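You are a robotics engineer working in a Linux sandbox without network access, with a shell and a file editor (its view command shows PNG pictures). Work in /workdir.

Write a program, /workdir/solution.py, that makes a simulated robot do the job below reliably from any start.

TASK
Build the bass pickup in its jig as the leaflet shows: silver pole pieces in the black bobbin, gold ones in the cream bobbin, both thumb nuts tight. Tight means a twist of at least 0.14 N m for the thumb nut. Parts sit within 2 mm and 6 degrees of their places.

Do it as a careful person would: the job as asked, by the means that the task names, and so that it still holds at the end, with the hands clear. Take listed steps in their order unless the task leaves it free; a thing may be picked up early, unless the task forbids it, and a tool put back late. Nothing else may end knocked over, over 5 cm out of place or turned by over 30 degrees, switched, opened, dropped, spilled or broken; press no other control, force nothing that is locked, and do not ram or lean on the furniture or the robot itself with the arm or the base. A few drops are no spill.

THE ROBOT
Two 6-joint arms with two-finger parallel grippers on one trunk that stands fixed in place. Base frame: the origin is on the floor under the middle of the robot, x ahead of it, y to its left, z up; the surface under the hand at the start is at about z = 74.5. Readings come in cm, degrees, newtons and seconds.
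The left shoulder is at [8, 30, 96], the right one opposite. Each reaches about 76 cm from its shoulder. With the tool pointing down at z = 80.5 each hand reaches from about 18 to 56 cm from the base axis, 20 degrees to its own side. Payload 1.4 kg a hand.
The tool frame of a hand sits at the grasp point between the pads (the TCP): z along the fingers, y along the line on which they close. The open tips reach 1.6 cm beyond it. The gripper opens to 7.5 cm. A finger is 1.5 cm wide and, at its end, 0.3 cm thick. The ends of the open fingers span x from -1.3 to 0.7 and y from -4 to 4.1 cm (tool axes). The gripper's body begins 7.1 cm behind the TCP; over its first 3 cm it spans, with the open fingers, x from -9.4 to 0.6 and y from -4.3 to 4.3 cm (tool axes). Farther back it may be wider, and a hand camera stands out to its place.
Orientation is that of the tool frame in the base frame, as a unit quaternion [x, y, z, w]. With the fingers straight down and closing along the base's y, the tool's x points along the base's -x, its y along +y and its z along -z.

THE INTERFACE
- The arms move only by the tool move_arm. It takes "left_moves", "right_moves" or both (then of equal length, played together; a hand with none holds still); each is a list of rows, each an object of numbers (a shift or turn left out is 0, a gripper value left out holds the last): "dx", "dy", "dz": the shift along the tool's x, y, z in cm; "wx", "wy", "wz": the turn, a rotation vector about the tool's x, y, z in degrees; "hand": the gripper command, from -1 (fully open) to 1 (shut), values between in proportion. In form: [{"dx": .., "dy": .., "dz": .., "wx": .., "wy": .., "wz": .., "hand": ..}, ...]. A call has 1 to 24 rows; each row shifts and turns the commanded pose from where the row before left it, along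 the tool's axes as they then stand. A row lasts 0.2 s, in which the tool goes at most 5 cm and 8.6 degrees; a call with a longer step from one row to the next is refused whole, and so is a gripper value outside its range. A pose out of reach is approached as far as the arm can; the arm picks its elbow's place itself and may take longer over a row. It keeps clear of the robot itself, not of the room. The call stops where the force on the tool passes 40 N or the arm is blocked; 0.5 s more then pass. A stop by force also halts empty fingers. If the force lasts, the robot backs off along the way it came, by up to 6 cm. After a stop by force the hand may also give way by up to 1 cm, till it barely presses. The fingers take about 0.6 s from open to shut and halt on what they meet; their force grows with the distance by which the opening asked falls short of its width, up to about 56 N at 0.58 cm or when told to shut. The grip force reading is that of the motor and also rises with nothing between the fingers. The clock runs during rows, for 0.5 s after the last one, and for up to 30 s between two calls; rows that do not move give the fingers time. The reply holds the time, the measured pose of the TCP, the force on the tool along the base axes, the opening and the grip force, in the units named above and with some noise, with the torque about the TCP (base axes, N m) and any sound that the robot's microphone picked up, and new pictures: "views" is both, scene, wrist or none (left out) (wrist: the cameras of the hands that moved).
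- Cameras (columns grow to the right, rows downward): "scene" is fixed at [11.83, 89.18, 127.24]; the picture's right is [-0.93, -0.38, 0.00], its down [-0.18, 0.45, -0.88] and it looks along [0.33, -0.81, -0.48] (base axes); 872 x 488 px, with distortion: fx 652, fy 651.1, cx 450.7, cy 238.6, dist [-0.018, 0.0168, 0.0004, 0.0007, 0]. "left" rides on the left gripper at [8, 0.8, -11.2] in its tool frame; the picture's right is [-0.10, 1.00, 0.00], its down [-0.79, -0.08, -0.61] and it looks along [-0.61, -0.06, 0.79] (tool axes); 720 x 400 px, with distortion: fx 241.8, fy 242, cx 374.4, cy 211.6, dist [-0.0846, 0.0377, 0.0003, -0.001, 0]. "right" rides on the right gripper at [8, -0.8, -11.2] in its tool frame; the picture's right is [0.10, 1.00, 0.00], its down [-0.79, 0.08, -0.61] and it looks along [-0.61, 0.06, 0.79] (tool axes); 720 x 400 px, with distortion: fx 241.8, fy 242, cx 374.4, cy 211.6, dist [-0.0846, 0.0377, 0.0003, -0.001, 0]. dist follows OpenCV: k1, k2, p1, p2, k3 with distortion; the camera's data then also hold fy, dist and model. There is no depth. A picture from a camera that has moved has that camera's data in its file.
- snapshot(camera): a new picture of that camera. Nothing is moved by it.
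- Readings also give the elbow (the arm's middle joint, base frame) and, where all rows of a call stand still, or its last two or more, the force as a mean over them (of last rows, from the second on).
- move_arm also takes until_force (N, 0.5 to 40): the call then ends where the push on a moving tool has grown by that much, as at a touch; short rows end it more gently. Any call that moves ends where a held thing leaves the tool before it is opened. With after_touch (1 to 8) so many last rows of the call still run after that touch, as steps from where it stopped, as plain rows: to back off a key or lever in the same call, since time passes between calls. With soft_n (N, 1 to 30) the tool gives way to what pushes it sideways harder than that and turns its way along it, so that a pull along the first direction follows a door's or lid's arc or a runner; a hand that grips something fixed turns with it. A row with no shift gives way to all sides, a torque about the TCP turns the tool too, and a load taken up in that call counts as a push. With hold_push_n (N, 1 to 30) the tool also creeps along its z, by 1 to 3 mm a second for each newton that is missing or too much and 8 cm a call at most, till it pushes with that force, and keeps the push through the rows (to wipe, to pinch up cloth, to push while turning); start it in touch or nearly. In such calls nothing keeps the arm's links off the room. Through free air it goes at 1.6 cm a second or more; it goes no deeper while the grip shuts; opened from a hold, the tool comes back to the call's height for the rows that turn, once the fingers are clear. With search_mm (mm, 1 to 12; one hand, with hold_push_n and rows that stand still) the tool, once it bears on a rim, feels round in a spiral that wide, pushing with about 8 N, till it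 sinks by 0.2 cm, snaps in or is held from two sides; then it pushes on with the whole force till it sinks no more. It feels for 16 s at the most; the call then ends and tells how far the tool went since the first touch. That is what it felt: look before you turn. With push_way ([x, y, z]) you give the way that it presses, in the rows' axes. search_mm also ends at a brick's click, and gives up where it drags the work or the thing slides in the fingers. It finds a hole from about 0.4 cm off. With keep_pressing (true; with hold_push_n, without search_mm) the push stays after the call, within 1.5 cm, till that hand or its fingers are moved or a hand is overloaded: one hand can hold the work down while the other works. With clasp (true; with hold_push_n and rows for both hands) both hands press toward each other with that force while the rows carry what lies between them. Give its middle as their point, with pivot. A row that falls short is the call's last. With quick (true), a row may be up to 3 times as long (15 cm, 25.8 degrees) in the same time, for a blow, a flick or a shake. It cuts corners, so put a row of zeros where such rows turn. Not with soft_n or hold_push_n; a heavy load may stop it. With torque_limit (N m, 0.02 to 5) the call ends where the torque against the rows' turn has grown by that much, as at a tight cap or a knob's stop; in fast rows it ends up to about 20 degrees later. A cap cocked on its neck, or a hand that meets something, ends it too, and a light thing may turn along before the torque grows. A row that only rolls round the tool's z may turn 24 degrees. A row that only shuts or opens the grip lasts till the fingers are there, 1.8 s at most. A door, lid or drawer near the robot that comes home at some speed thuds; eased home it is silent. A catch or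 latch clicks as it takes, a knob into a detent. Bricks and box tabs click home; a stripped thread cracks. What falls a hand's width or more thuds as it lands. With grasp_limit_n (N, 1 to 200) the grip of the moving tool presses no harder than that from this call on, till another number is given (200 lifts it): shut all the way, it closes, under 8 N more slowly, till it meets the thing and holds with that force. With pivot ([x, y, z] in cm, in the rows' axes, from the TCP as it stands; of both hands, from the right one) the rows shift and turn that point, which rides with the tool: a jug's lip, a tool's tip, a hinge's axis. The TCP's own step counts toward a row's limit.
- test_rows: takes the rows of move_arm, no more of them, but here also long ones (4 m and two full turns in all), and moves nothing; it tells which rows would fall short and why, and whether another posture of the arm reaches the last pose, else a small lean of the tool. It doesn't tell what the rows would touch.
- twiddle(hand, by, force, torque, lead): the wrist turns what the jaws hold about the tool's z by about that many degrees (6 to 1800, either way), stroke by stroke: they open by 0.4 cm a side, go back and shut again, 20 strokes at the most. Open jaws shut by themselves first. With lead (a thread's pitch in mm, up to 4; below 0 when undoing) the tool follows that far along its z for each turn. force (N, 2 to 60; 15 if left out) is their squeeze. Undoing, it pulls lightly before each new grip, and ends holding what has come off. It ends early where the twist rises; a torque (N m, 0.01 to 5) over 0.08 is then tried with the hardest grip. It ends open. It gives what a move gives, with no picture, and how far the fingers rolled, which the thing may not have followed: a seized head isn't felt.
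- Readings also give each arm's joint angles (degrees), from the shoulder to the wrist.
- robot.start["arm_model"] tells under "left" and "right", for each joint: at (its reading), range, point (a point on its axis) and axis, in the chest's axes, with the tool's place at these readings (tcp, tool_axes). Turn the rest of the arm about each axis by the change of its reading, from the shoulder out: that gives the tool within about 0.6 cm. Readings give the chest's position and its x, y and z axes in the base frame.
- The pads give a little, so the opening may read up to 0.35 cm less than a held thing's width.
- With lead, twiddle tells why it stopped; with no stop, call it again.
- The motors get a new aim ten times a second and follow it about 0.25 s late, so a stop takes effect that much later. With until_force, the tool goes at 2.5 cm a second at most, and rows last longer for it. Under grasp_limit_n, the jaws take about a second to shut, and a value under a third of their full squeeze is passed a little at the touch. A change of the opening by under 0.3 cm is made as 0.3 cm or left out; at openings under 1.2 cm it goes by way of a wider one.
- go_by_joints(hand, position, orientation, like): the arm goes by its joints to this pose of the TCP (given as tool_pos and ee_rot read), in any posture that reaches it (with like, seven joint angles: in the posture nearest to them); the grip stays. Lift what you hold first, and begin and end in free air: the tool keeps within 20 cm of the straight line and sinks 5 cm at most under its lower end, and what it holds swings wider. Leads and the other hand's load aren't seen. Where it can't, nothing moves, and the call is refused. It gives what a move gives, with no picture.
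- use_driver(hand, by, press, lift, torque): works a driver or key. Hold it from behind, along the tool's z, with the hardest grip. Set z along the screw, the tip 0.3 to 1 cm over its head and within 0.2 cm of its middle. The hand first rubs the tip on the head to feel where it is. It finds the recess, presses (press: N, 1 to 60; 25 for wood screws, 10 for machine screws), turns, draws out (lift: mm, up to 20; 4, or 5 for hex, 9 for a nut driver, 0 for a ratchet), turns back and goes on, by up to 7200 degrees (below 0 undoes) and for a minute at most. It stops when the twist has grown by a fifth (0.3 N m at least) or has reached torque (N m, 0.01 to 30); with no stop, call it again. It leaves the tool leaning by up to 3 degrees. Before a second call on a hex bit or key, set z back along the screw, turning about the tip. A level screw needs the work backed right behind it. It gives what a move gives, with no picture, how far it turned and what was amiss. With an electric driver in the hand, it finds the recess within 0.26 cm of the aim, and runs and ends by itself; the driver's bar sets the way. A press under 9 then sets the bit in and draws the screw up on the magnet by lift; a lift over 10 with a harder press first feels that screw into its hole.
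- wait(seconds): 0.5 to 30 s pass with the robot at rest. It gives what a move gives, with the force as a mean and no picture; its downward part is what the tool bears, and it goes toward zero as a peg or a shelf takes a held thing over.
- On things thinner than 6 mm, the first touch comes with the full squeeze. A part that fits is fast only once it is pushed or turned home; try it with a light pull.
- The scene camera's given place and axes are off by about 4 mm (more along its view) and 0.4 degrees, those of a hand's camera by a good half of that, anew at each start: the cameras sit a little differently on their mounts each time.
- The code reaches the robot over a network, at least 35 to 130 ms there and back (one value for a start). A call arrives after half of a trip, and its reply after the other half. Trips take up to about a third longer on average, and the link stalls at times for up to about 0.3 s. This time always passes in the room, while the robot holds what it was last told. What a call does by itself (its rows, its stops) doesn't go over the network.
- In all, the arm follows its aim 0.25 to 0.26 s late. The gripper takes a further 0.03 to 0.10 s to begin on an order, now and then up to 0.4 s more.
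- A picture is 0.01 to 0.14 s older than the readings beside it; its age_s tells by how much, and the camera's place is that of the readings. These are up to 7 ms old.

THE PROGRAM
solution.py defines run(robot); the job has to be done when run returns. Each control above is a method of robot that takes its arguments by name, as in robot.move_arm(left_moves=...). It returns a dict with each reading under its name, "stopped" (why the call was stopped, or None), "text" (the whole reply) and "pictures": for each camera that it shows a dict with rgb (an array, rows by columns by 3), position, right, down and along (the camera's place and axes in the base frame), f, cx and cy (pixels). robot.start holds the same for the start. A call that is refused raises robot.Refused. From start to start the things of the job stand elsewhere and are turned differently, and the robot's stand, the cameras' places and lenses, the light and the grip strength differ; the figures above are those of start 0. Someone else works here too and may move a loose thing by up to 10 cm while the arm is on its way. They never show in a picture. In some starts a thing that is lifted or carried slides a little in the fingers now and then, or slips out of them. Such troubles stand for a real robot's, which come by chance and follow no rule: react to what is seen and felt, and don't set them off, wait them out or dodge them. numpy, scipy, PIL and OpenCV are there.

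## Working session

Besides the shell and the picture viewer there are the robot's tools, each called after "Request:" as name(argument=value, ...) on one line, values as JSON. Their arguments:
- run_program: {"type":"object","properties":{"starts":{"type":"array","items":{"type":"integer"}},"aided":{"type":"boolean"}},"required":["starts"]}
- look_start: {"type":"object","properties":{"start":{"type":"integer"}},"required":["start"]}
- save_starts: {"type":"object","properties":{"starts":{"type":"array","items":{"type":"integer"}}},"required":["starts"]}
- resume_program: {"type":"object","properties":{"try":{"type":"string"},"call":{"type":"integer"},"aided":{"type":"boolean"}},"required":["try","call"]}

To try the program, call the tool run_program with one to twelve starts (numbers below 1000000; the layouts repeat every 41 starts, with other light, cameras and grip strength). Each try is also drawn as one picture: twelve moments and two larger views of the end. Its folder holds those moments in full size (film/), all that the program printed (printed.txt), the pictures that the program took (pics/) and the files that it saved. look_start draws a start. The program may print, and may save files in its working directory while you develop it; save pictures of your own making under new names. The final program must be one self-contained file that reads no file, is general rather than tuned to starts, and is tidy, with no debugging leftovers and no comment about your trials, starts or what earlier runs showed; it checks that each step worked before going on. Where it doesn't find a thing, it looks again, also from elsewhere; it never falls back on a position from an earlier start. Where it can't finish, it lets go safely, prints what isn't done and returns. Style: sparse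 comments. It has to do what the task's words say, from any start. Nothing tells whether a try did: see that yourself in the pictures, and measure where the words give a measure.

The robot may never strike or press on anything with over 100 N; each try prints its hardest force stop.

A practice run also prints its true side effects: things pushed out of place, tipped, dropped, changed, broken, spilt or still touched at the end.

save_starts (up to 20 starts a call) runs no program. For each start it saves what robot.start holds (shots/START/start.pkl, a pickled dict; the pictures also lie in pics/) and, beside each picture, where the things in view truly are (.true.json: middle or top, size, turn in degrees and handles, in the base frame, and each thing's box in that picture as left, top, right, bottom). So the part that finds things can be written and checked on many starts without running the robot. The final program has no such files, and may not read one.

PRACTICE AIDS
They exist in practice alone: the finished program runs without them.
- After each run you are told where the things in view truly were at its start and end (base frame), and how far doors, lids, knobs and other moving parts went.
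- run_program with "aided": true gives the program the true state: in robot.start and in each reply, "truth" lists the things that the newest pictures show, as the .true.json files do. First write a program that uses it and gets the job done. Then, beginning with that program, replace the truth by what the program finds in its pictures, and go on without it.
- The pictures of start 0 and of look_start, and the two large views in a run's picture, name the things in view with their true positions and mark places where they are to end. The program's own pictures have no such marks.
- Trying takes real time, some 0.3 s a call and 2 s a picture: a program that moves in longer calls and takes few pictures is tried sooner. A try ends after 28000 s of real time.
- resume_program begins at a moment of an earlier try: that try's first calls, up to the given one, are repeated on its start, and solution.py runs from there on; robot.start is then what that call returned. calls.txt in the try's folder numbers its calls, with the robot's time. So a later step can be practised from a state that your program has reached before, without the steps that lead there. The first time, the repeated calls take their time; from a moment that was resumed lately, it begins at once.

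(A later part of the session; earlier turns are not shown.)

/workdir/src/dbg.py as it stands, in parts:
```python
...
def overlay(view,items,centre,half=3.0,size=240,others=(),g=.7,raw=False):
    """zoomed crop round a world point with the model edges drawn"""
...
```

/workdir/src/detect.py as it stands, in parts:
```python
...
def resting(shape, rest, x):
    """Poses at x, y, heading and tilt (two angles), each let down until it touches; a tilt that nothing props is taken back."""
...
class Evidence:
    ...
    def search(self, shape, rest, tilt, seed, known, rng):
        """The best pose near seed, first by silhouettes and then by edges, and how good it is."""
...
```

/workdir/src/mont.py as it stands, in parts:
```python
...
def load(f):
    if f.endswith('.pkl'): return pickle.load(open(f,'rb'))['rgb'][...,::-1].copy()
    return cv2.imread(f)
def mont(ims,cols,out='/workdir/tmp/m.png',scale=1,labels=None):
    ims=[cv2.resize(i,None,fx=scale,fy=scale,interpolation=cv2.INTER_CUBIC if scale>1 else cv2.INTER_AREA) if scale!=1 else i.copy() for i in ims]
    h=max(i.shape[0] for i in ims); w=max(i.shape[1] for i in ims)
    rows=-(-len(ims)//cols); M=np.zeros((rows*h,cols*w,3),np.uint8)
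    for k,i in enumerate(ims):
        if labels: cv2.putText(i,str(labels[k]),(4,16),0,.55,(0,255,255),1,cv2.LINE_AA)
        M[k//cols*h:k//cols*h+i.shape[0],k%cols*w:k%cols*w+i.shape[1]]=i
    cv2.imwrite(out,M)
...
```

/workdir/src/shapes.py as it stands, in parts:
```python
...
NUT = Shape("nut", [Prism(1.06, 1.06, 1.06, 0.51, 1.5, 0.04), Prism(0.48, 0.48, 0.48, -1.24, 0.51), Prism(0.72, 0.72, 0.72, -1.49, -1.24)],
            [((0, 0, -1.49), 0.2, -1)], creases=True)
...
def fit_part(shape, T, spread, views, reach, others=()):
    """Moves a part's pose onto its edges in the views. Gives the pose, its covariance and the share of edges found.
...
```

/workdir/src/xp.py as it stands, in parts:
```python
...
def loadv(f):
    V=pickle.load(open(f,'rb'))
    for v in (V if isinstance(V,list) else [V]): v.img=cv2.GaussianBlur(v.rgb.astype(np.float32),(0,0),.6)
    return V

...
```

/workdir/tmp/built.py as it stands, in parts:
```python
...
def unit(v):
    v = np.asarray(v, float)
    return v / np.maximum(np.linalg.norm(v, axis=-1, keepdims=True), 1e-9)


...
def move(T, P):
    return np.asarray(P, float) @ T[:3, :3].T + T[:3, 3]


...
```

```bash
cd /workdir; awk '/#570/{f=1} f{print} /#610/{exit}' runs/062_start89/log.txt | cut -c1-150 | head -60; cat tmp/sv.py; cat > tmp/tr.py <<'E'
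import sys,glob; sys.path.insert(0,'/workdir/src')
from xp import *
run='/workdir/runs/'+sys.argv[1]; B=pickle.load(open(run+'/s00.state','rb'))[2]; a,b=int(sys.argv[2]),int(sys.argv[3]); names=sys.argv[4].split(',')
for k in range(a,b+1):
    f=run+'/v%04d.view'%k
    if not os.path.exists(f): continue
    v=pickle.load(open(f,'rb'))[0]; tip=move(v.tool,(0,0,1.3)); out=[]
    for n in names:
        c=[(move(inv(B),t['centre']),t['tilt'],t['yaw']) for t in v.truth if n in t['name']]
        if c: out.append(min(c,key=lambda c:np.linalg.norm(c[0]-tip)))
    print(k,'tip',tip,*out)
E
cd tmp; python tr.py 062_start89 570 680 nut,baseplate,cover | sed 's/array//g; s/  */ /g'
```

```text
  held nut shares [0.51 0.5  0.5 ] [-0.03  0.12 -0.03  0.02 -0.03  0.01] 407 TRUE[-0.1   0.11  0.09] t1 y10 #570
  held nut shares [0.48 0.48 0.49] [-0.02  0.13 -0.02 -0.   -0.01 -0.  ] 400 TRUE[-0.06  0.04  0.04] t1 y10 #572
    aim 0.52 [-0.46  0.    0.   -1.25  0.    0.  ] [-0.35 -0.02 -0.   -0.99  0.   -0.  ]
    aim 0.29 [-0.33  0.    0.    0.    0.    1.91] [-0.24 -0.04  0.07 -0.04  0.12  1.91]
    aim 0.20 [-0.21  0.    0.   -0.    0.    0.  ] [-0.15 -0.02  0.04  0.04  0.17  0.09]
  on rim [0.42 0.41] [-0.04 -0.02  0.    0.01  0.04  0.61] sight -0.99 TRUE[-0.05  0.08 -0.5 ] t1 y11 #578
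  held nut shares [0.42 0.42 0.42] [0.01 0.04 0.01 0.01 0.03 0.  ] 392 TRUE[-0.04  0.11 -0.51] t1 y11 #580
    aim 0.10 [ 0.12  0.    0.    0.    0.   -0.45] [ 0.11  0.21 -0.02 -0.12  0.01 -0.19]
    aim 0.07 [ 0.08  0.    0.    0.    0.   -0.51] [ 0.11  0.14 -0.03 -0.1   0.07 -0.3 ]
    aim 0.06 [ 0.07  0.    0.    0.    0.   -0.47] [ 0.18  0.15  0.03  0.01  0.11 -0.2 ]
  tried [0. 0. 0.] [-0.05 -0.   -0.21]
  wiggle 0.20457904313799302
  peck felt 0.04 seen -0.03 T [-0.45 -0.71 -0.05  0.1  -0.04 -0.04] TRUE[ 0.03  0.04 -0.6 ] t0 y9 #599 [ 46.3   63.12  61.81  41.4  -38.69 106.9 ]
  tried [ 0.06 -0.04  0.  ] [ 0.04 -0.07 -0.17]
  wiggle 0.19003926586122422
  peck felt 0.05 seen 0.06 T [-0.34 -0.79  0.02  0.07 -0.02 -0.05] TRUE[ 0.03  0.04 -0.6 ] t0 y9 #608 [ 46.41  62.9   62.19  41.09 -38.59 107.  ]
    aim 0.11 [0.12 0.   0.   0.   0.   0.  ] [ 0.15  0.19 -0.01 -0.    0.01  0.  ]
    aim 0.09 [0.09 0.   0.   0.   0.   0.  ] [ 0.09  0.04  0.08 -0.05  0.08 -0.01]
    aim 0.09 [ 0.09  0.    0.   -0.    0.    0.  ] [ 0.15  0.16 -0.   -0.02  0.03  0.01]
  tried [0.02 0.06 0.  ] [-0.03  0.04 -0.17]
  wiggle 0.13014978575827785
  peck felt 0.04 seen 0.01 T [-0.22 -0.54 -0.04  0.07 -0.02 -0.04] TRUE[ 0.03  0.04 -0.6 ] t0 y8 #629 [ 46.46  62.99  61.8   41.5  -38.39 106.9 ]
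  held nut shares [0.43 0.42 0.42] [-0.03  0.08 -0.02  0.   -0.02  0.  ] 398 TRUE[-0.06  0.04 -0.57] t0 y8 #631
    aim 0.35 [-0.35  0.    0.    0.    0.    0.  ] [-0.22  0.11  0.11 -0.09  0.1  -0.  ]
    aim 0.35 [-0.35  0.    0.    0.    0.    0.  ] [-0.17  0.1   0.07 -0.13  0.01  0.11]
    aim 0.38 [-0.38  0.    0.    0.    0.    0.  ] [-0.17  0.03  0.1  -0.07  0.06 -0.01]
    aim 0.41 [-0.42  0.    0.    0.    0.    0.  ] [-0.09  0.1   0.08 -0.12  0.01  0.  ]
    aim 0.45 [-0.46  0.    0.   -0.    0.    0.  ] [-0.27  0.15  0.11 -0.11  0.12  0.11]
    aim 0.42 [-0.43  0.    0.   -0.    0.    0.  ] [-0.13  0.13  0.08 -0.12  0.01  0.01]
    aim 0.41 [-0.43  0.    0.   -0.    0.    0.  ] [-0.16  0.12  0.07 -0.14  0.1   0.11]
    aim 0.40 [-0.42  0.    0.   -0.    0.    0.  ] [-0.16  0.08  0.09 -0.03  0.32  0.11]
    aim 0.43 [-0.45  0.    0.   -0.    0.    0.  ] [-0.19  0.14  0.06 -0.11  0.09  0.  ]
    aim 0.41 [-0.43  0.    0.   -0.    0.    0.  ] [-0.1   0.12  0.09 -0.21  0.01  0.  ]
  on rim [0.43 0.43] [-0.06 -0.03  0.   -0.02  0.03  0.04] sight -1.00 TRUE[-0.02  0.01 -0.6 ] t0 y9 #676
  held nut shares [0.44 0.44 0.43] [-0.02  0.1  -0.02  0.   -0.    0.  ] 404 TRUE[-0.01  0.   -0.6 ] t0 y9 #678
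    aim 0.09 [-0.11  0.    0.    0.    0.    0.94] [-0.03  0.19  0.01  0.01  0.09  0.4 ]
    aim 0.09 [-0.1   0.    0.    0.    0.    0.83] [-0.12  0.13 -0.02  0.07  0.01  0.41]
    aim 0.09 [-0.11  0.    0.    0.    0.    1.18] [-0.15  0.16  0.07 -0.15  0.04  0.52]
    aim 0.06 [-0.    0.    0.    0.    0.    1.13] [ 0.1   0.16  0.05 -0.03 -0.    0.21]
    aim 0.10 [-0.11  0.    0.    0.    0.    1.52] [-0.04  0.17  0.04 -0.05  0.07  0.59]
    aim 0.12 [-0.14  0.    0.    0.    0.    1.59] [-0.15  0.18 -0.02 -0.11  0.11  0.5 ]
    aim 0.10 [-0.11  0.    0.    0.    0.    0.49] [-0.21  0.12 -0.01  0.12  0.07  0.29]
    aim 0.06 [-0.    0.    0.   -0.18  0.    0.  ] [ 0.04  0.08  0.2  -0.09  0.08 -0.  ]
    aim 0.10 [-0.12  0.    0.    0.    0.    1.63] [-0.08  0.17  0.04  0.01  0.02  0.5 ]
    aim 0.12 [-0.14  0.    0.    0.    0.    1.98] [-0.06  0.1   0.08 -0.22 -0.01  0.8 ]
  tried [0.08 0.02 0.  ] [-0.01  0.03 -0.12]
  wiggle 0.10482276499780685
  peck felt -0.01 seen -0.06 T [-0.07 -0.29  0.3   0.12  0.01  0.01] TRUE[ 0.03  0.04 -0.6 ] t0 y6 #725 [ 46.19  62.62  62.3   41.09 -37.79 107.4 ]
  tried [0.1 0.  0. ] [ 0.03 -0.03 -0.19]
  wiggle 0.1435655439685326
  peck felt -0.00 seen -0.03 T [-0.25 -0.43  0.02  0.1   0.01  0.  ] TRUE[ 0.03  0.04 -0.6 ] t0 y6 #734 [ 46.28  62.89  61.8   41.6  -38.01 107.  ]
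    aim 0.21 [ 0.24  0.    0.    0.    0.   -1.29] [ 0.15  0.18  0.01 -0.12  0.04 -0.39]
    aim 0.17 [ 0.2   0.    0.    0.    0.   -0.89] [ 0.16  0.14 -0.02  0.   -0.01 -0.2 ]
    aim 0.17 [ 0.2   0.    0.    0.    0.   -0.84] [ 0.18  0.17  0.03 -0.16 -0.02 -0.21]
    aim 0.15 [ 0.17  0.    0.    0.    0.   -0.73] [ 0.13  0.09  0.05 -0.14 -0.01 -0.19]
    aim 0.11 [ 0.12  0.    0.    0.    0.   -0.41] [ 0.12  0.17  0.03 -0.15  0.01 -0.09]
    aim 0.10 [ 0.11  0.    0.    0.    0.   -0.62] [ 0.16  0.12 -0.02 -0.03  0.02 -0.29]
    aim 0.07 [ 0.08  0.    0.    0.    0.   -0.44] [ 0.15  0.14  0.01 -0.11  0.12 -0.2 ]
    aim 0.06 [0.07 0.   0.   0.   0.   0.  ] [ 0.06  0.15 -0.01 -0.03  0.11  0.01]
  tried [-0.08  0.12  0.  ] [-0.14  0.12 -0.18]
import sys; sys.path.insert(0,'/workdir/src')
from xp import *
# sv.py run centre half cols calls...
run=sys.argv[1]; c=eval(sys.argv[2]); half=float(sys.argv[3]); cols=int(sys.argv[4])
mont([overlay(loadv('/workdir/runs/%s/v%04d.view'%(run,int(k)))[0],[],c,half,1320//cols if cols>2 else 500,raw=True) for k in sys.argv[5:]],cols,labels=sys.argv[5:])
570 tip [-0.01 -6.38 6.75] (([-0.3, -6.2, 6.2]), 1, -80.0) (([0. , 0. , 2.8]), 0, -90.0) (([0. , 0. , 3.3]), 0, 90.0)
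572 tip [-0.05 -6.41 5.91] (([-0.3, -6.3, 5.3]), 1, -80.0) (([0. , 0. , 2.8]), 0, -90.0) (([0. , 0. , 3.3]), 0, 90.0)
578 tip [ 0.33 -6.28 5.13] (([ 0.1, -6.1, 4.6]), 1, -79.0) (([0. , 0. , 2.8]), 1, -90.0) (([0.1, 0. , 3.4]), 1, 90.0)
580 tip [ 0.33 -6.28 5.14] (([ 0.1, -6.1, 4.6]), 1, -79.0) (([0. , 0. , 2.8]), 1, -90.0) (([0.1, 0. , 3.4]), 1, 90.0)
599 tip [ 0.26 -6.25 5.09] (([ 0. , -6.1, 4.5]), 0, -81.0) (([0. , 0. , 2.8]), 0, -90.0) (([0. , 0. , 3.3]), 0, 89.0)
601 tip [ 0.25 -6.25 5.1 ] (([ 0. , -6.1, 4.5]), 0, -81.0) (([0. , 0. , 2.8]), 0, -90.0) (([0. , 0. , 3.3]), 0, 89.0)
608 tip [ 0.23 -6.23 5.09] (([ 0. , -6.1, 4.5]), 0, -81.0) (([0. , 0. , 2.8]), 0, -90.0) (([0. , 0. , 3.3]), 0, 89.0)
610 tip [ 0.23 -6.24 5.1 ] (([ 0. , -6.1, 4.5]), 0, -81.0) (([0. , 0. , 2.8]), 0, -90.0) (([0. , 0. , 3.3]), 0, 89.0)
629 tip [ 0.23 -6.23 5.09] (([ 0. , -6.1, 4.5]), 0, -82.0) (([0. , 0. , 2.8]), 0, -90.0) (([0. , 0.1, 3.3]), 0, 89.0)
631 tip [ 0.24 -6.23 5.1 ] (([ 0. , -6.1, 4.5]), 0, -82.0) (([0. , 0. , 2.8]), 0, -90.0) (([0. , 0.1, 3.3]), 0, 89.0)
676 tip [ 0.21 -6.22 5.08] (([ 0. , -6.1, 4.5]), 0, -81.0) (([0. , 0. , 2.8]), 0, -90.0) (([0. , 0.1, 3.3]), 0, 89.0)
678 tip [ 0.21 -6.22 5.09] (([ 0. , -6.1, 4.5]), 0, -81.0) (([0. , 0. , 2.8]), 0, -90.0) (([0. , 0. , 3.3]), 0, 89.0)
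```

```bash
cd /workdir; for r in 110 120 85; do echo == $r; grep -v "    aim" runs/062_start$r/log.txt | grep -B62 "nut will not" | grep -E "route|in hand|on rim|tried|peck|held" | sed 's/  */ /g; s/\[ /[/g; s/ \]/]/g' | sed -E 's/held nut shares \[[^]]*\] \[[^]]*\]/held/; s/T \[[^ ]* [^ ]* [^ ]* /T [/' | cut -c1-150 | head -34; done
```

```text
== 110
route nut [-0.67 -20.69 1.05] right cost 1.9 direct 1.9 start 0.8 to [-0.04 6.05 4.49] [-0. -0. 1.] G [0. 60. 0.] [0.91 0. 1.73]
 in hand [-1.1 0. 1.75] [0.86 0. -0.5]
 held 373 TRUE[0.01 -0.08 -0.04] t9 y84 #705
 held 356 TRUE[0.13 -0.02 0.07] t9 y84 #707
 on rim [0.33 0.33] [0.06 -0.19 -0.01 -0.02 0.01 0.05] sight -0.91 TRUE[0.23 -0.07 0.01] t10 y83 #715
 held 342 TRUE[0.21 -0. 0.12] t10 y83 #717
 tried [0. 0. 0.] [0.05 -0.06 -0.01]
 peck felt -0.09 seen -0.08 T [0.1 0.17 0.09] TRUE[0.32 0.17 0.11] t10 y84 #728 [27.2 54.63 92.11 37.3 -61.18 84.3]
 tried [-0.04 0.02 0.] [-0.01 -0.05 -0.]
 peck felt -0.07 seen -0.02 T [0. 0.26 0.07] TRUE[0.18 0.17 0.11] t10 y84 #743 [27.28 54.71 92.38 36.79 -61.6 84.21]
 tried [-0.04 0.06 0.] [0.04 0.14 0.05]
 peck felt -0.07 seen 0.02 T [0.03 0.21 0.07] TRUE[0.18 0.17 0.11] t10 y84 #751 [27.19 54.67 92.28 37.19 -61.41 84.6]
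 held 343 TRUE[0.22 -0.02 0.04] t10 y84 #753
 on rim [0.25 0.24] [-0.01 -0.09 0. -0.32 0.18 0.83] sight -0.90 TRUE[0.56 -0.25 -0.79] t10 y84 #758
 held 333 TRUE[0.56 -0.22 -0.85] t10 y84 #760
 tried [-0.06 0.04 0.] [0.02 0.01 -0.01]
 peck felt 0.10 seen 0.16 T [0.1 0.03 -0.1] TRUE[0.67 -0.18 -0.89] t10 y84 #774 [26.65 55.75 92.62 34.8 -60.99 85.]
 tried [-0.1 0.04 0.] [0.11 -0.01 -0.06]
 peck felt 0.08 seen 0.25 T [0.08 0.14 -0.08] TRUE[0.67 -0.04 -0.89] t10 y84 #791 [26.67 55.88 92.29 35.1 -61.11 85.]
 tried [-0.1 0.04 0.] [0.11 0.22 -0.13]
 peck felt 0.09 seen 0.26 T [0.09 0.13 -0.09] TRUE[0.67 -0.04 -0.89] t10 y84 #808 [26.57 55.85 92.5 34.79 -61.18 85.1]
 held 314 TRUE[0.49 -0.18 -0.84] t10 y84 #810
 on rim [0.28 0.27] [0.05 0.09 0. 0.01 -0.02 -0.08] sight -0.90 TRUE[0.51 -0.14 -0.79] t10 y83 #817
 held 334 TRUE[0.57 -0.13 -0.78] t10 y83 #819
 tried [-0.1 0.04 0.] [0.1 -0.15 -0.17]
 peck felt 0.17 seen 0.18 T [0.02 -0.13 -0.17] TRUE[0.53 -0.32 -0.89] t10 y84 #833 [26.79 55.95 92.63 35.53 -61.53 85.19]
 tried [-0.1 0.04 0.] [0.04 -0.02 -0.14]
 peck felt 0.17 seen 0.11 T [0.02 -0.05 -0.17] TRUE[0.6 -0.25 -0.89] t11 y84 #850 [26.9 56.2 92.16 35.98 -61.6 85.51]
 tried [-0.1 0.04 0.] [0.01 0.09 -0.16]
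 peck felt 0.17 seen 0.35 T [0.04 0.18 -0.17] TRUE[0.6 0.03 -0.89] t11 y84 #866 [26.81 56.3 91.67 35.99 -61.3 84.81]
 held 320 TRUE[0.62 0.04 -0.39] t11 y84 #868
 on rim [0.36 0.28] [0.03 -0.03 0. -0.07 -0.05 -0.03] sight -0.90 TRUE[0.61 -0.11 -0.69] t11 y83 #873
 held 327 TRUE[0.67 -0.11 -0.67] t10 y83 #875
 tried [-0.1 0.04 0.] [-0.01 -0.08 -0.06]
== 120
 in hand [-1.16 -0.02 1.85] [0.77 0.03 -0.63]
 held 343 TRUE[0.11 -0.09 0.3] t9 y-27 #840
 held 343 TRUE[0.17 -0.03 0.28] t9 y-27 #842
 on rim [0.31 0.24] [-0.03 -0.01 0. -0.07 -0.03 0.19] sight -0.96 TRUE[0.17 -0. 0.11] t9 y-26 #851
 held 343 TRUE[0.19 -0.02 0.1] t9 y-26 #853
 tried [0. 0. 0.] [-0.02 -0.01 -0.12]
 peck felt -0.02 seen -0.30 T [0.2 -0.05 0.02] TRUE[0.38 -0.07 0.11] t10 y-27 #864 [-47.18 65.49 62.71 35.51 50.51 -109.39]
 tried [0.06 0.04 0.] [0.01 0.04 -0.06]
 peck felt 0.00 seen -0.15 T [0.2 -0.16 -0.] TRUE[0.38 -0.17 0.11] t9 y-27 #879 [-47.2 65.58 62.61 35.41 50.41 -109.49]
 tried [-0.08 -0.08 0.] [-0.08 -0.02 -0.11]
 peck felt 0.01 seen -0.16 T [0.21 -0.2 -0.01] TRUE[0.38 -0.27 0.11] t9 y-27 #889 [-47.21 65.68 62.31 35.71 50.41 -109.5]
 held 342 TRUE[0.17 0.01 0.08] t9 y-27 #891
 on rim [0.35 0.36] [0.01 -0.08 -0. -0.08 -0.01 0.19] sight -0.96 TRUE[0.23 0.01 -0.09] t8 y-26 #896
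 held 333 TRUE[0.32 -0.07 -0.12] t8 y-26 #898
 tried [0.1 0.02 0.] [0.13 0.07 0.02]
 peck felt -0.19 seen -0.44 T [0.23 -0.11 0.19] TRUE[0.48 -0.17 0.11] t9 y-26 #910 [-47.34 66.18 61.37 36.58 50.69 -108.91]
 tried [0.06 -0.06 0.] [0.03 -0.03 0.01]
 peck felt -0.17 seen -0.39 T [0.29 -0.29 0.17] TRUE[0.48 -0.27 0.11] t8 y-26 #925 [-47.21 65.96 62. 35.31 50.52 -109.5]
 tried [-0.06 -0.12 0.] [0.02 -0.14 0.11]
 peck felt -0.14 seen -0.20 T [0.1 -0.08 0.14] TRUE[0.28 -0.07 0.01] t8 y-26 #933 [-47.32 66.1 62.08 35.88 51.19 -109.21]
 held 336 TRUE[0.17 -0.09 -0.11] t8 y-26 #935
 on rim [0.27 0.22] [-0.07 0.08 -0. -0.1 -0.08 0.36] sight -0.95 TRUE[0.3 0.08 -0.49] t8 y-26 #939
 held 333 TRUE[0.33 0.05 -0.4] t8 y-26 #941
 tried [-0.12 -0.1 0.] [-0.04 -0.11 0.38]
 peck felt -0.52 seen -0.37 T [0.12 -0.38 0.52] TRUE[0.48 -0.37 0.11] t8 y-26 #959 [-47.45 66.59 61.37 35.78 51.7 -109.41]
 tried [0.04 0.12 0.] [0.12 0.07 0.49]
 peck felt 0.26 seen -0.14 T [0.31 0.19 -0.26] TRUE[0.58 0.23 -0.69] t7 y-26 #975 [-46.93 66.9 62.19 34.69 50.99 -109.4]
 tried [-0.02 0.12 0.] [0.21 0.3 0.41]
 peck felt 0.28 seen -0.10 T [0.31 0.19 -0.28] TRUE[0.58 0.23 -0.69] t7 y-25 #992 [-47.11 66.91 62.28 34.59 50.99 -109.31]
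 held 339 TRUE[0.28 -0.01 -0.48] t7 y-25 #994
 on rim [0.25 0.24] [0.01 -0.02 0. -0. -0.05 0.1] sight -0.95 TRUE[0.24 0.06 -0.59] t7 y-26 #999
 held 338 TRUE[0.24 0.06 -0.58] t7 y-26 #1001
 tried [-0.02 0.12 0.] [0.16 0.03 0.52]
 peck felt -0.64 seen -0.60 T [0.2 -0.17 0.64] TRUE[0.48 -0.07 0.11] t9 y-26 #1016 [-47.36 66.2 62.71 34.31 52.11 -109.5]
== 85
route nut [-11.36 -2.14 1.05] right cost 1.6 direct 1.6 start 1.1 to [-0.03 6.07 4.5] [-0. -0. 1.] G [0. 55. 0.] [0.86 0. 1.8]
 in hand [-1.03 -0.01 1.7] [0.82 -0.01 -0.57]
 held 524 TRUE[0.22 0.01 0.3] t11 y70 #652
 held 534 TRUE[0.21 0.03 0.21] t10 y70 #654
 on rim [0.53 0.51] [-0. -0.02 -0. -0.05 0.04 0.17] sight -0.93 TRUE[0.24 -0.04 0.1] t11 y69 #660
 held 494 TRUE[0.24 -0.04 0.09] t11 y69 #662
 tried [0. 0. 0.] [-0.01 -0.07 -0.11]
 peck felt 0.02 seen 0.01 T [0.07 0.1 -0.02] TRUE[0.31 0.16 0.1] t11 y70 #671 [19.49 51.08 95.95 22.63 -52.53 97.69]
 tried [-0.02 0.04 0.] [-0.03 -0.07 -0.11]
 peck felt 0.03 seen 0.08 T [0.01 0.08 -0.03] TRUE[0.24 0.08 0.1] t12 y70 #682 [19.49 51.13 96.23 22.21 -52.99 98.]
 tried [-0.02 0.06 0.] [0.01 0.05 -0.09]
 peck felt 0.04 seen -0.02 T [0.03 0.29 -0.04] TRUE[0.31 0.3 0.1] t12 y70 #691 [19.51 51.24 96.02 21.9 -52.89 98.1]
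 held 510 TRUE[0.25 0.04 0.06] t11 y70 #693
 on rim [0.51 0.51] [0.09 0. 0. 0.01 0.02 -0.01] sight -0.93 TRUE[0.27 -0.03 0.1] t11 y68 #704
 held 495 TRUE[0.27 -0.03 0.12] t11 y68 #706
 tried [0.1 -0.02 0.] [0.05 -0.12 -0.06]
 peck felt 0.02 seen 0.06 T [0.16 0.26 -0.02] TRUE[0.38 0.23 0.1] t12 y70 #716 [19.54 51.24 96.02 21.61 -52.98 98.2]
 tried [-0.1 0.04 0.] [-0.11 -0.04 -0.09]
 peck felt 0.05 seen 0.20 T [-0.01 0.25 -0.05] TRUE[0.24 0.23 0.] t12 y70 #724 [19.63 51.43 95.81 22.4 -53.18 98.1]
 tried [0.1 0. 0.] [0.14 -0. -0.02]
 peck felt 0.01 seen -0.42 T [0.28 0. -0.01] TRUE[0.52 -0.06 0.1] t12 y69 #740 [19.33 51.46 95.88 22.1 -53.41 98.]
 held 505 TRUE[0.2 0.01 0.13] t12 y69 #742
 on rim [0.5 0.5] [0.03 0.05 0. -0.01 -0.02 -0.] sight -0.92 TRUE[0.19 -0.02 0.1] t12 y69 #747
 held 492 TRUE[0.19 0. 0.09] t12 y69 #749
 tried [-0.08 0.08 0.] [-0.05 0.05 -0.08]
 peck felt 0.07 seen 0.24 T [-0.04 0.33 -0.07] TRUE[0.17 0.3 0.] t11 y70 #760 [19.69 51.39 95.79 22.5 -53.01 98.1]
 tried [-0.14 0.08 0.] [-0.16 0.07 -0.14]
 peck felt 0.08 seen 0.43 T [-0.09 0.25 -0.08] TRUE[0.1 0.23 0.] t11 y70 #769 [19.64 51.31 96.1 22.2 -53.09 98.]
 tried [0.06 0. 0.] [0.06 0.02 -0.03]
 peck felt 0.04 seen 0.11 T [0.06 0.18 -0.04] TRUE[0.31 0.16 0.1] t11 y70 #783 [19.56 51.57 95.55 22.93 -53.22 97.99]
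 held 515 TRUE[0.17 0.02 0.16] t11 y70 #785
 on rim [0.54 0.54] [0.09 0.01 0. -0.01 -0.01 0.] sight -0.92 TRUE[0.19 -0.03 0.1] t12 y69 #795
 held 485 TRUE[0.18 -0.03 0.07] t12 y69 #797
 tried [0.14 -0.08 0.] [0.14 -0.15 -0.03]
```

```bash
cd /workdir; cat > tmp/nutt.py <<'E'
import re,glob,sys,math
for f in sorted(glob.glob('/workdir/runs/06[12]*/log.txt')):
    L=[l for l in open(f) if not l.startswith('    aim')]; found=None
    for i,l in enumerate(L):
        if l.startswith('found nut'): found=l
        if l.startswith('route nut'): route=l
        if l.startswith('  in hand') and 'refit nut' in L[i-1]:
            g=lambda s:re.search(r' t(\d+) ',s).group(1)
            ax=re.findall(r'\[([^\]]*)\]',found)[1].split() if found else [0,0,0]
            pre=[x for x in L[i-6:i-1] if 'refit' in x][-1]; held=[x for x in L[i:i+6] if 'held' in x]
            print(f[14:26],'est %.0f'%math.degrees(math.acos(float(ax[2]))),'true',g(found),g(pre),g(L[i-1]),'share',pre.split()[3],L[i-1].split()[3],'| to',' '.join(re.findall(r'\[([^\]]*)\]',route)[2].split()[2:]),'held',held and g(held[0]),'G',' '.join(re.findall(r'\[([^\]]*)\]',route)[3].split()),L[i-1].split()[-1])
E
python tmp/nutt.py
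```

```text
061_start43/ est 86 true 90 90 90 share 0.48 0.38 | to 1. held 5 G 0. 55. 0. #734
061_start43/ est 81 true 90 90 90 share 0.32 0.26 | to 0.18 held 88 G -0. -100. -0. #798
061_start43/ est 81 true 80 80 80 share 0.48 0.55 | to 1. held 1 G 0. 50. 0. #821Traceback (most recent call last):
  File "/workdir/tmp/nutt.py", line 11, in <module>
    print(f[14:26],'est %.0f'%math.degrees(math.acos(float(ax[2]))),'true',g(found),g(pre),g(L[i-1]),'share',pre.split()[3],L[i-1].split()[3],'| to',' '.join(re.findall(r'\[([^\]]*)\]',route)[2].split()[2:]),'held',held and g(held[0]),'G',' '.join(re.findall(r'\[([^\]]*)\]',route)[3].split()),L[i-1].split()[-1])
                                                                                                                                                                                                                                ~^^^^^^^^^
  File "/workdir/tmp/nutt.py", line 8, in <lambda>
    g=lambda s:re.search(r' t(\d+) ',s).group(1)
               ^^^^^^^^^^^^^^^^^^^^^^^^^^^^^^
AttributeError: 'NoneType' object has no attribute 'group'
```

```bash
cd /workdir; sed -i "s/g=lambda s:re.search(r' t(\\\\d+) ',s).group(1)/g=lambda s:(re.findall(r' t(\\\\d+) ',s)+['?'])[0]/" tmp/nutt.py; python tmp/nutt.py
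```

```text
061_start43/ est 86 true 90 90 90 share 0.48 0.38 | to 1. held 5 G 0. 55. 0. #734
061_start43/ est 81 true 90 90 90 share 0.32 0.26 | to 0.18 held 88 G -0. -100. -0. #798
061_start43/ est 81 true 80 80 80 share 0.48 0.55 | to 1. held 1 G 0. 50. 0. #821
061_start45/ est 88 true 90 90 90 share 0.44 0.47 | to 1. held ? G 0. 50. 0. #791
061_start45/ est 81 true 80 80 80 share 0.47 0.48 | to 1. held [] G 0. 50. 0. #819
061_start45/ est 82 true 90 90 88 share 0.38 0.39 | to 1. held [] G 0. 50. 0. #850
061_start45/ est 80 true 80 80 81 share 0.65 0.56 | to 1. held 2 G 0. 50. 0. #884
061_start45/ est 80 true 80 80 80 share 0.65 0.61 | to 1. held 1 G 0. 50. 0. #1142
061_start47/ est 84 true 90 90 89 share 0.31 0.35 | to 0.18 held 84 G -0. -95. -0. #728
061_start47/ est 80 true 80 80 80 share 0.54 0.55 | to 1. held 2 G 0. 50. 0. #746
061_start47/ est 79 true 80 80 80 share 0.50 0.53 | to 0.18 held 80 G 0. 55. 0. #822
061_start47/ est 80 true 80 80 80 share 0.42 0.34 | to 1. held 2 G 0. 50. 0. #842
061_start56/ est 82 true 90 90 90 share 0.34 0.35 | to 0.18 held 87 G -0. -100. -0. #903
061_start56/ est 80 true 80 80 80 share 0.61 0.58 | to 1. held 1 G 0. 50. 0. #921
061_start56/ est 80 true 80 80 80 share 0.54 0.55 | to 0.18 held 80 G 0. 80. 0. #990
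061_start56/ est 80 true 80 80 80 share 0.70 0.64 | to 1. held 1 G 0. 50. 0. #1010
061_start59/ est 80 true 80 80 80 share 0.56 0.46 | to 1. held 1 G 0. 50. 0. #860
061_start59/ est 88 true 90 90 90 share 0.51 0.39 | to 0.18 held 82 G 0. 60. 0. #931
061_start59/ est 80 true 80 80 80 share 0.43 0.48 | to 1. held 1 G 0. -40. 0. #954
061_start60/ est 86 true 90 90 90 share 0.27 0.36 | to 0.18 held 83 G -0. -95. -0. #894
061_start60/ est 81 true 80 80 80 share 0.47 0.60 | to 1. held 1 G 0. 50. 0. #914
061_start64/ est 87 true 90 90 88 share 0.44 0.44 | to 0.18 held 81 G 0. 127. -127. #729
061_start64/ est 80 true 80 80 79 share 0.53 0.50 | to 1. held 0 G 0. 50. 0. #752
061_start64/ est 88 true 90 90 90 share 0.41 0.38 | to 0.18 held 81 G -0. -115. -0. #824
061_start64/ est 78 true 80 80 81 share 0.53 0.48 | to 1. held 3 G 0. 50. 0. #845
061_start74/ est 81 true 90 90 90 share 0.25 0.30 | to 0.18 held 88 G -0. -100. -0. #913
061_start74/ est 80 true 80 80 80 share 0.58 0.50 | to 1. held 1 G 0. 40. 0. #933
061_start74/ est 101 true 101 101 101 share 0.32 0.40 | to 0.18 held 80 G 0. 127. -127. #998
061_start74/ est 80 true 80 80 80 share 0.55 0.47 | to 1. held 2 G 0. 50. 0. #1020
062_start108 est 90 true 90 90 90 share 0.54 0.59 | to 1. held 0 G 0. 50. 0. #920
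062_start108 est 78 true 79 79 79 share 0.45 0.47 | to 0.18 held 79 G 0. 65. 0. #990
062_start108 est 80 true 80 80 81 share 0.47 0.49 | to 1. held 1 G 0. 50. 0. #1010
062_start109 est 90 true 90 90 90 share 0.50 0.51 | to 1. held 0 G 0. 50. 0. #628
062_start109 est 81 true 80 80 81 share 0.45 0.41 | to 0.18 held 80 G 0. 80. 0. #695
062_start109 est 80 true 80 80 80 share 0.40 0.49 | to 1. held 1 G 0. 50. 0. #717
062_start110 est 90 true 90 90 90 share 0.36 0.38 | to 0.18 held 80 G 0. 90. 0. #608
062_start110 est 81 true 80 80 80 share 0.49 0.52 | to 1. held 1 G 0. 55. 0. #629
062_start110 est 90 true 90 90 80 share 0.37 0.19 | to 1. held 9 G 0. 60. 0. #701
062_start110 est 0 true 0 0 3 share 0.41 0.37 | to 1. held 4 G 0. 5. 0. #944
062_start116 est 0 true 0 0 0 share 0.50 0.45 | to 1. held 0 G 0. 10. 0. #534
062_start116 est 97 true 101 101 102 share 0.34 0.29 | to 1. held 5 G 0. 60. 0. #591
062_start117 est 90 true 90 90 90 share 0.41 0.39 | to 0.18 held 80 G 0. -80. 0. #480
062_start117 est 79 true 80 80 80 share 0.49 0.56 | to 1. held 2 G 0. 50. 0. #500
062_start117 est 90 true 80 80 80 share 0.36 0.39 | to 0.18 held 70 G 0. -65. 0. #554
062_start117 est 80 true 80 80 80 share 0.55 0.53 | to 1. held 1 G 0. 50. 0. #574
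062_start120 est 80 true 79 79 79 share 0.46 0.50 | to 1. held 2 G 0. 50. 0. #745
062_start120 est 78 true 79 79 79 share 0.42 0.37 | to 0.18 held 80 G 0. 127. -127. #809
062_start120 est 90 true 80 80 80 share 0.48 0.48 | to 1. held 9 G 0. 50. 0. #836
062_start120 est 0 true 0 0 2 share 0.56 0.54 | to 1. held 2 G 0. 45. 0. #1076
062_start85/ est 90 true 79 79 80 share 0.33 0.25 | to 0.18 held 70 G 0. 127. -127. #569
062_start85/ est 80 true 80 80 80 share 0.52 0.52 | to 1. held 1 G 0. 50. 0. #589
062_start85/ est 90 true 79 79 79 share 0.39 0.42 | to 1. held 11 G 0. 55. 0. #648
062_start85/ est 0 true 0 0 0 share 0.44 0.49 | to 1. held 1 G 0. 5. 0. #853
062_start87/ est 90 true 90 90 89 share 0.47 0.33 | to 1. held 1 G 0. 55. 0. #861
062_start87/ est 90 true 90 90 90 share 0.42 0.52 | to 1. held 2 G 0. 55. 0. #1014
062_start89/ est 0 true 0 0 1 share 0.52 0.52 | to 1. held 1 G 0. 40. 0. #567
062_start89/ est 90 true 90 90 88 share 0.48 0.55 | to 0.18 held 78 G 0. 127. 127. #1213
062_start89/ est 80 true 80 80 80 share 0.52 0.63 | to 1. held 2 G 0. 50. 0. #1233
062_start92/ est 85 true 90 90 87 share 0.49 0.44 | to 0.18 held 81 G 0. 127. 127. #544
062_start92/ est 79 true 80 80 81 share 0.42 0.42 | to 1. held 3 G 0. 50. 0. #566
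062_start92/ est 90 true 90 90 90 share 0.39 0.35 | to 0.18 held 79 G 0. -60. 0. #622
062_start92/ est 81 true 80 80 80 share 0.55 0.58 | to 1. held 0 G 0. 50. 0. #643
062_start98/ est 90 true 90 90 90 share 0.37 0.26 | to 0.18 held 80 G 0. 110. 0. #772
062_start98/ est 79 true 80 80 80 share 0.48 0.51 | to 1. held 2 G 0. 50. 0. #791
062_start98/ est 90 true 90 90 90 share 0.49 0.53 | to 0.18 held 80 G 0. 85. 0. #851
062_start98/ est 81 true 80 80 80 share 0.54 0.49 | to 1. held 1 G 0. 50. 0. #871
```

```bash
cd /workdir; cat src/dbg.py src/mont.py; cat > tmp/nutq.py <<'E'
import sys,re,glob; sys.path.insert(0,'/workdir/src')
from xp import *
cases=[]
for f in sorted(glob.glob('/workdir/runs/06[12]*/log.txt')):
    run=f[:-8]; B=pickle.load(open(run+'/s00.state','rb'))[2]; started=False
    for l in open(f):
        started|=l.startswith('>>>')
        if started and l.startswith('found nut') and 'TRUE' in l:
            k=int(l.split('#')[1]); t=int(re.findall(r' t(\d+) ',l)[0]); p,ax,e=[np.array(x.split(),float) for x in re.findall(r'\[([^\]]*)\]',l)]
            if t in (79,80,90) and np.linalg.norm(e)<.5:
                ks=[n for n in range(k,k-8,-1) if os.path.exists(run+'/v%04d.view'%n)][:2]
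                cases.append((run,ks,t,p+e,ax))
pickle.dump(cases,open('nutcases.pkl','wb'))
for run,ks,t,p,ax in cases:
    views=[loadv(run+'/v%04d.view'%k)[0] for k in ks]; h=math.degrees(math.atan2(ax[1],ax[0])); out=[]
    for R in (NUT_LYING,LYING):
        T=resting(NUT,R,np.array([[*p[:2],h,0,0]]))[0]
        out.append(max(fit_part(NUT,T,np.diag([.3,.3,6,.25,.25,.02])**2,views,r)[2] for r in (.1,.2,.3)))
    T=resting(NUT,rot([0,85,0]),np.array([[*p[:2],h,0,0]]))[0]; T,_,s=fit_part(NUT,T,np.diag([5,5,6,.25,.25,.1])**2,views,.3)
    print(run[-12:],ks,t,np.array(out),'%.2f'%(out[1]-out[0]),'free %.0f'%np.degrees(np.arccos(T[2,2])),'sight',np.array([unit(v.T[:3,3]-p)[2] for v in views]),'WRONG'*int((out[1]>out[0])!=(t==90)))
E
cd tmp; python nutq.py
```

```text
from shapes import *
from mont import *
np.set_printoptions(precision=2,suppress=True,linewidth=220)
def overlay(view,items,centre,half=3.0,size=240,others=(),g=.7,raw=False):
    """zoomed crop round a world point with the model edges drawn"""
    c=view.project(np.array(centre,float)); r=half*view.f[0]/np.linalg.norm(np.array(centre)-view.T[:3,3]); k=size/(2*r)
    M=np.array([[k,0,size/2-k*c[0]],[0,k,size/2-k*c[1]]])
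    im=cv2.warpAffine(view.rgb[...,::-1],M,(size,size),flags=cv2.INTER_CUBIC); im=(255*(im/255.)**g).astype(np.uint8)
    if not raw:
      for shape,T in items:
        for a in visible_edges(shape,T,view,others)[1]:
            p=M@np.r_[a,1]
            if abs(p).max()<2000: cv2.circle(im,tuple(np.int32(p*8)),8,(255,0,255),-1,cv2.LINE_AA,3)
    return im
def ang(T):
    return np.r_[T[:3,3],rotvec(T[:3,:3])]
SH={'wound bobbin':BOBBIN,'pole piece':POLE,'thumb nut':NUT,'bass pickup cover':COVER}
def true_board(items):
    b=[t for t in items if t['name']=='pickup kit board'][0]
    return frame(rot([0,0,b['yaw']+90]),(*b['centre'][:2],75.4))
def truth_of(V):
    seen={}; B=true_board([t for v in V for t in v.truth])
    for v in V:
        for t in v.truth:
            if t['name'] in SH:
                c=np.array(t['centre']); k=[k for k in seen if k[0]==t['name'] and np.linalg.norm(np.array(k[1])-c)<.8]
                seen[k[0] if k else (t['name'],tuple(c))]=t
    return [(SH[t['name']],move(inv(B),t['centre']),t['tilt']) for t in seen.values()]
import cv2, numpy as np, pickle, sys
def load(f):
    if f.endswith('.pkl'): return pickle.load(open(f,'rb'))['rgb'][...,::-1].copy()
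    return cv2.imread(f)
def mont(ims,cols,out='/workdir/tmp/m.png',scale=1,labels=None):
    ims=[cv2.resize(i,None,fx=scale,fy=scale,interpolation=cv2.INTER_CUBIC if scale>1 else cv2.INTER_AREA) if scale!=1 else i.copy() for i in ims]
    h=max(i.shape[0] for i in ims); w=max(i.shape[1] for i in ims)
    rows=-(-len(ims)//cols); M=np.zeros((rows*h,cols*w,3),np.uint8)
    for k,i in enumerate(ims):
        if labels: cv2.putText(i,str(labels[k]),(4,16),0,.55,(0,255,255),1,cv2.LINE_AA)
        M[k//cols*h:k//cols*h+i.shape[0],k%cols*w:k%cols*w+i.shape[1]]=i
    cv2.imwrite(out,M)
if __name__=='__main__':
    mont([load(f) for f in sys.argv[3:]],int(sys.argv[1]),scale=float(sys.argv[2]),labels=[f.split('/')[-1] for f in sys.argv[3:]])
def crop(f,x0,y0,x1,y1,g=1.0):
    im=load(f)[y0:y1,x0:x1]
    return (255*(im/255.)**g).astype(np.uint8)
/061_start43 [723, 721] 90 [0.35 0.55] 0.20 free 89 sight [0.86 0.8 ] 
/061_start43 [792, 790] 90 [0.32 0.43] 0.11 free 88 sight [0.86 0.86] 
/061_start43 [810, 808] 80 [0.5 0.4] -0.10 free 82 sight [0.86 0.86] 
/061_start45 [783, 781] 90 [0.33 0.51] 0.18 free 89 sight [0.87 0.91] 
/061_start45 [811, 809] 80 [0.45 0.33] -0.12 free 82 sight [0.9  0.87] 
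/061_start45 [844, 842] 90 [0.34 0.43] 0.10 free 89 sight [0.75 0.76] 
/061_start45 [874, 872] 80 [0.51 0.4 ] -0.12 free 80 sight [1. 1.] 
/061_start45 [1134, 1132] 80 [0.56 0.41] -0.16 free 81 sight [0.94 0.96] 
/061_start47 [722, 720] 90 [0.33 0.44] 0.11 free 88 sight [0.91 0.91] 
/061_start47 [740, 738] 80 [0.48 0.32] -0.16 free 80 sight [0.97 0.97] 
/061_start47 [814, 812] 80 [0.45 0.27] -0.18 free 83 sight [0.8  0.75] 
/061_start47 [834, 832] 80 [0.5  0.35] -0.15 free 80 sight [0.97 0.97] 
/061_start56 [895, 893] 90 [0.31 0.48] 0.18 free 89 sight [0.86 0.86] 
/061_start56 [915, 913] 80 [0.48 0.42] -0.06 free 84 sight [1. 1.] 
/061_start56 [982, 980] 80 [0.48 0.37] -0.10 free 80 sight [0.94 0.94] 
/061_start56 [1002, 1000] 80 [0.45 0.38] -0.07 free 84 sight [1. 1.] 
/061_start59 [848, 846] 80 [0.38 0.25] -0.13 free 80 sight [0.98 0.88] 
/061_start59 [852, 850] 80 [0.47 0.32] -0.14 free 81 sight [0.94 0.94] 
/061_start59 [923, 921] 90 [0.25 0.43] 0.18 free 89 sight [0.82 0.81] 
/061_start59 [943, 941] 80 [0.36 0.32] -0.04 free 81 sight [0.98 0.99] 
/061_start60 [886, 884] 90 [0.32 0.46] 0.13 free 89 sight [0.9 0.9] 
/061_start60 [906, 904] 80 [0.51 0.48] -0.03 free 82 sight [0.98 0.98] 
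/061_start60 [972, 970] 90 [0.4  0.44] 0.04 free 87 sight [0.89 0.9 ] 
/061_start60 [987, 985] 90 [0.33 0.42] 0.09 free 88 sight [0.91 0.89] 
/061_start60 [1002, 1000] 90 [0.4  0.47] 0.06 free 87 sight [0.89 0.9 ] 
/061_start60 [1017, 1015] 90 [0.37 0.45] 0.08 free 88 sight [0.9 0.9] 
/061_start60 [1033, 1031] 90 [0.36 0.48] 0.12 free 88 sight [0.89 0.9 ] 
/061_start64 [721, 719] 90 [0.35 0.56] 0.21 free 89 sight [0.76 0.76] 
/061_start64 [742, 740] 80 [0.46 0.32] -0.14 free 81 sight [0.94 0.94] 
/061_start64 [816, 814] 90 [0.25 0.46] 0.20 free 91 sight [0.75 0.71] 
/061_start64 [836, 834] 80 [0.35 0.26] -0.09 free 79 sight [0.95 0.95] 
/061_start74 [907, 905] 90 [0.37 0.53] 0.16 free 89 sight [0.76 0.75] 
/061_start74 [925, 923] 80 [0.5  0.37] -0.13 free 81 sight [0.97 0.97] 
/061_start74 [1011, 1009] 80 [0.45 0.33] -0.12 free 80 sight [0.87 0.88] 
062_start108 [912, 910] 90 [0.34 0.55] 0.21 free 90 sight [0.86 0.85] 
062_start108 [978, 976] 79 [0.42 0.21] -0.21 free 82 sight [0.81 0.81] 
062_start108 [1002, 1000] 80 [0.49 0.31] -0.18 free 81 sight [0.86 0.87] 
062_start109 [622, 620] 90 [0.34 0.47] 0.13 free 89 sight [0.81 0.81] 
062_start109 [685, 683] 80 [0.36 0.33] -0.03 free 82 sight [0.76 0.69] 
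062_start109 [689, 687] 80 [0.38 0.26] -0.12 free 82 sight [0.69 0.71] 
062_start109 [707, 705] 80 [0.42 0.28] -0.15 free 81 sight [0.85 0.88] 
062_start110 [602, 600] 90 [0.3  0.44] 0.14 free 85 sight [1.   0.97] 
062_start110 [621, 619] 80 [0.4  0.29] -0.12 free 82 sight [0.98 0.99] 
062_start110 [695, 693] 90 [0.34 0.53] 0.19 free 90 sight [1. 1.] 
062_start117 [472, 470] 90 [0.36 0.5 ] 0.14 free 88 sight [1. 1.] 
062_start117 [493, 491] 80 [0.54 0.37] -0.17 free 79 sight [0.91 0.91] 
062_start117 [546, 544] 80 [0.46 0.48] 0.02 free 87 sight [1. 1.] WRONG
062_start117 [566, 564] 80 [0.45 0.34] -0.11 free 81 sight [0.99 0.98] 
062_start120 [698, 696] 79 [0.46 0.3 ] -0.16 free 79 sight [0.86 0.85] 
062_start120 [735, 733] 79 [0.46 0.3 ] -0.15 free 81 sight [0.86 0.88] 
062_start120 [801, 799] 79 [0.5  0.34] -0.16 free 79 sight [0.86 0.8 ] 
062_start120 [821, 819] 80 [0.47 0.37] -0.10 free 82 sight [0.94 0.94] 
/062_start85 [561, 559] 79 [0.42 0.4 ] -0.02 free 81 sight [1. 1.] 
/062_start85 [581, 579] 80 [0.43 0.29] -0.13 free 81 sight [0.97 0.97] 
/062_start85 [640, 638] 79 [0.41 0.41] 0.00 free 86 sight [1. 1.] WRONG
/062_start87 [853, 851] 90 [0.38 0.41] 0.03 free 89 sight [0.87 0.87] 
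/062_start87 [1002, 1000] 90 [0.24 0.39] 0.15 free 89 sight [0.97 0.97] 
/062_start89 [1205, 1203] 90 [0.24 0.4 ] 0.16 free 90 sight [0.9  0.86] 
/062_start89 [1225, 1223] 80 [0.56 0.43] -0.13 free 81 sight [0.94 0.94] 
/062_start92 [538, 536] 90 [0.33 0.46] 0.12 free 87 sight [1. 1.] 
/062_start92 [558, 556] 80 [0.47 0.3 ] -0.17 free 80 sight [0.96 0.97] 
/062_start92 [614, 612] 90 [0.27 0.38] 0.11 free 88 sight [1. 1.] 
/062_start92 [635, 633] 80 [0.43 0.34] -0.09 free 83 sight [0.97 0.96] 
/062_start98 [766, 764] 90 [0.27 0.4 ] 0.13 free 89 sight [0.85 0.85] 
/062_start98 [785, 783] 80 [0.56 0.39] -0.17 free 80 sight [0.9  0.91] 
/062_start98 [845, 843] 90 [0.26 0.44] 0.19 free 89 sight [0.9  0.89] 
/062_start98 [863, 861] 80 [0.52 0.39] -0.14 free 81 sight [0.91 0.91] 
```

```bash
cd /workdir/tmp; cat > hn.py <<'E'
import sys,re,glob; sys.path.insert(0,'/workdir/src')
from xp import *
ims=[];lab=[]
for r,ks in ((110,(701,705,707)),(120,(836,840,842)),(85,(648,652,654)),(89,(1233,1237,1239))):
    for k in ks:
        v=loadv('/workdir/runs/062_start%d/v%04d.view'%(r,k))[0]
        ims.append(overlay(v,[],move(v.tool,(-.6,0,1.5)),2.4,320,raw=True)); lab.append('%d %d'%(r,k))
mont([ims[i+3*j] for i in range(3) for j in range(4)],4,labels=[lab[i+3*j] for i in range(3) for j in range(4)])
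E
python hn.py
```

```text
(no output)
```

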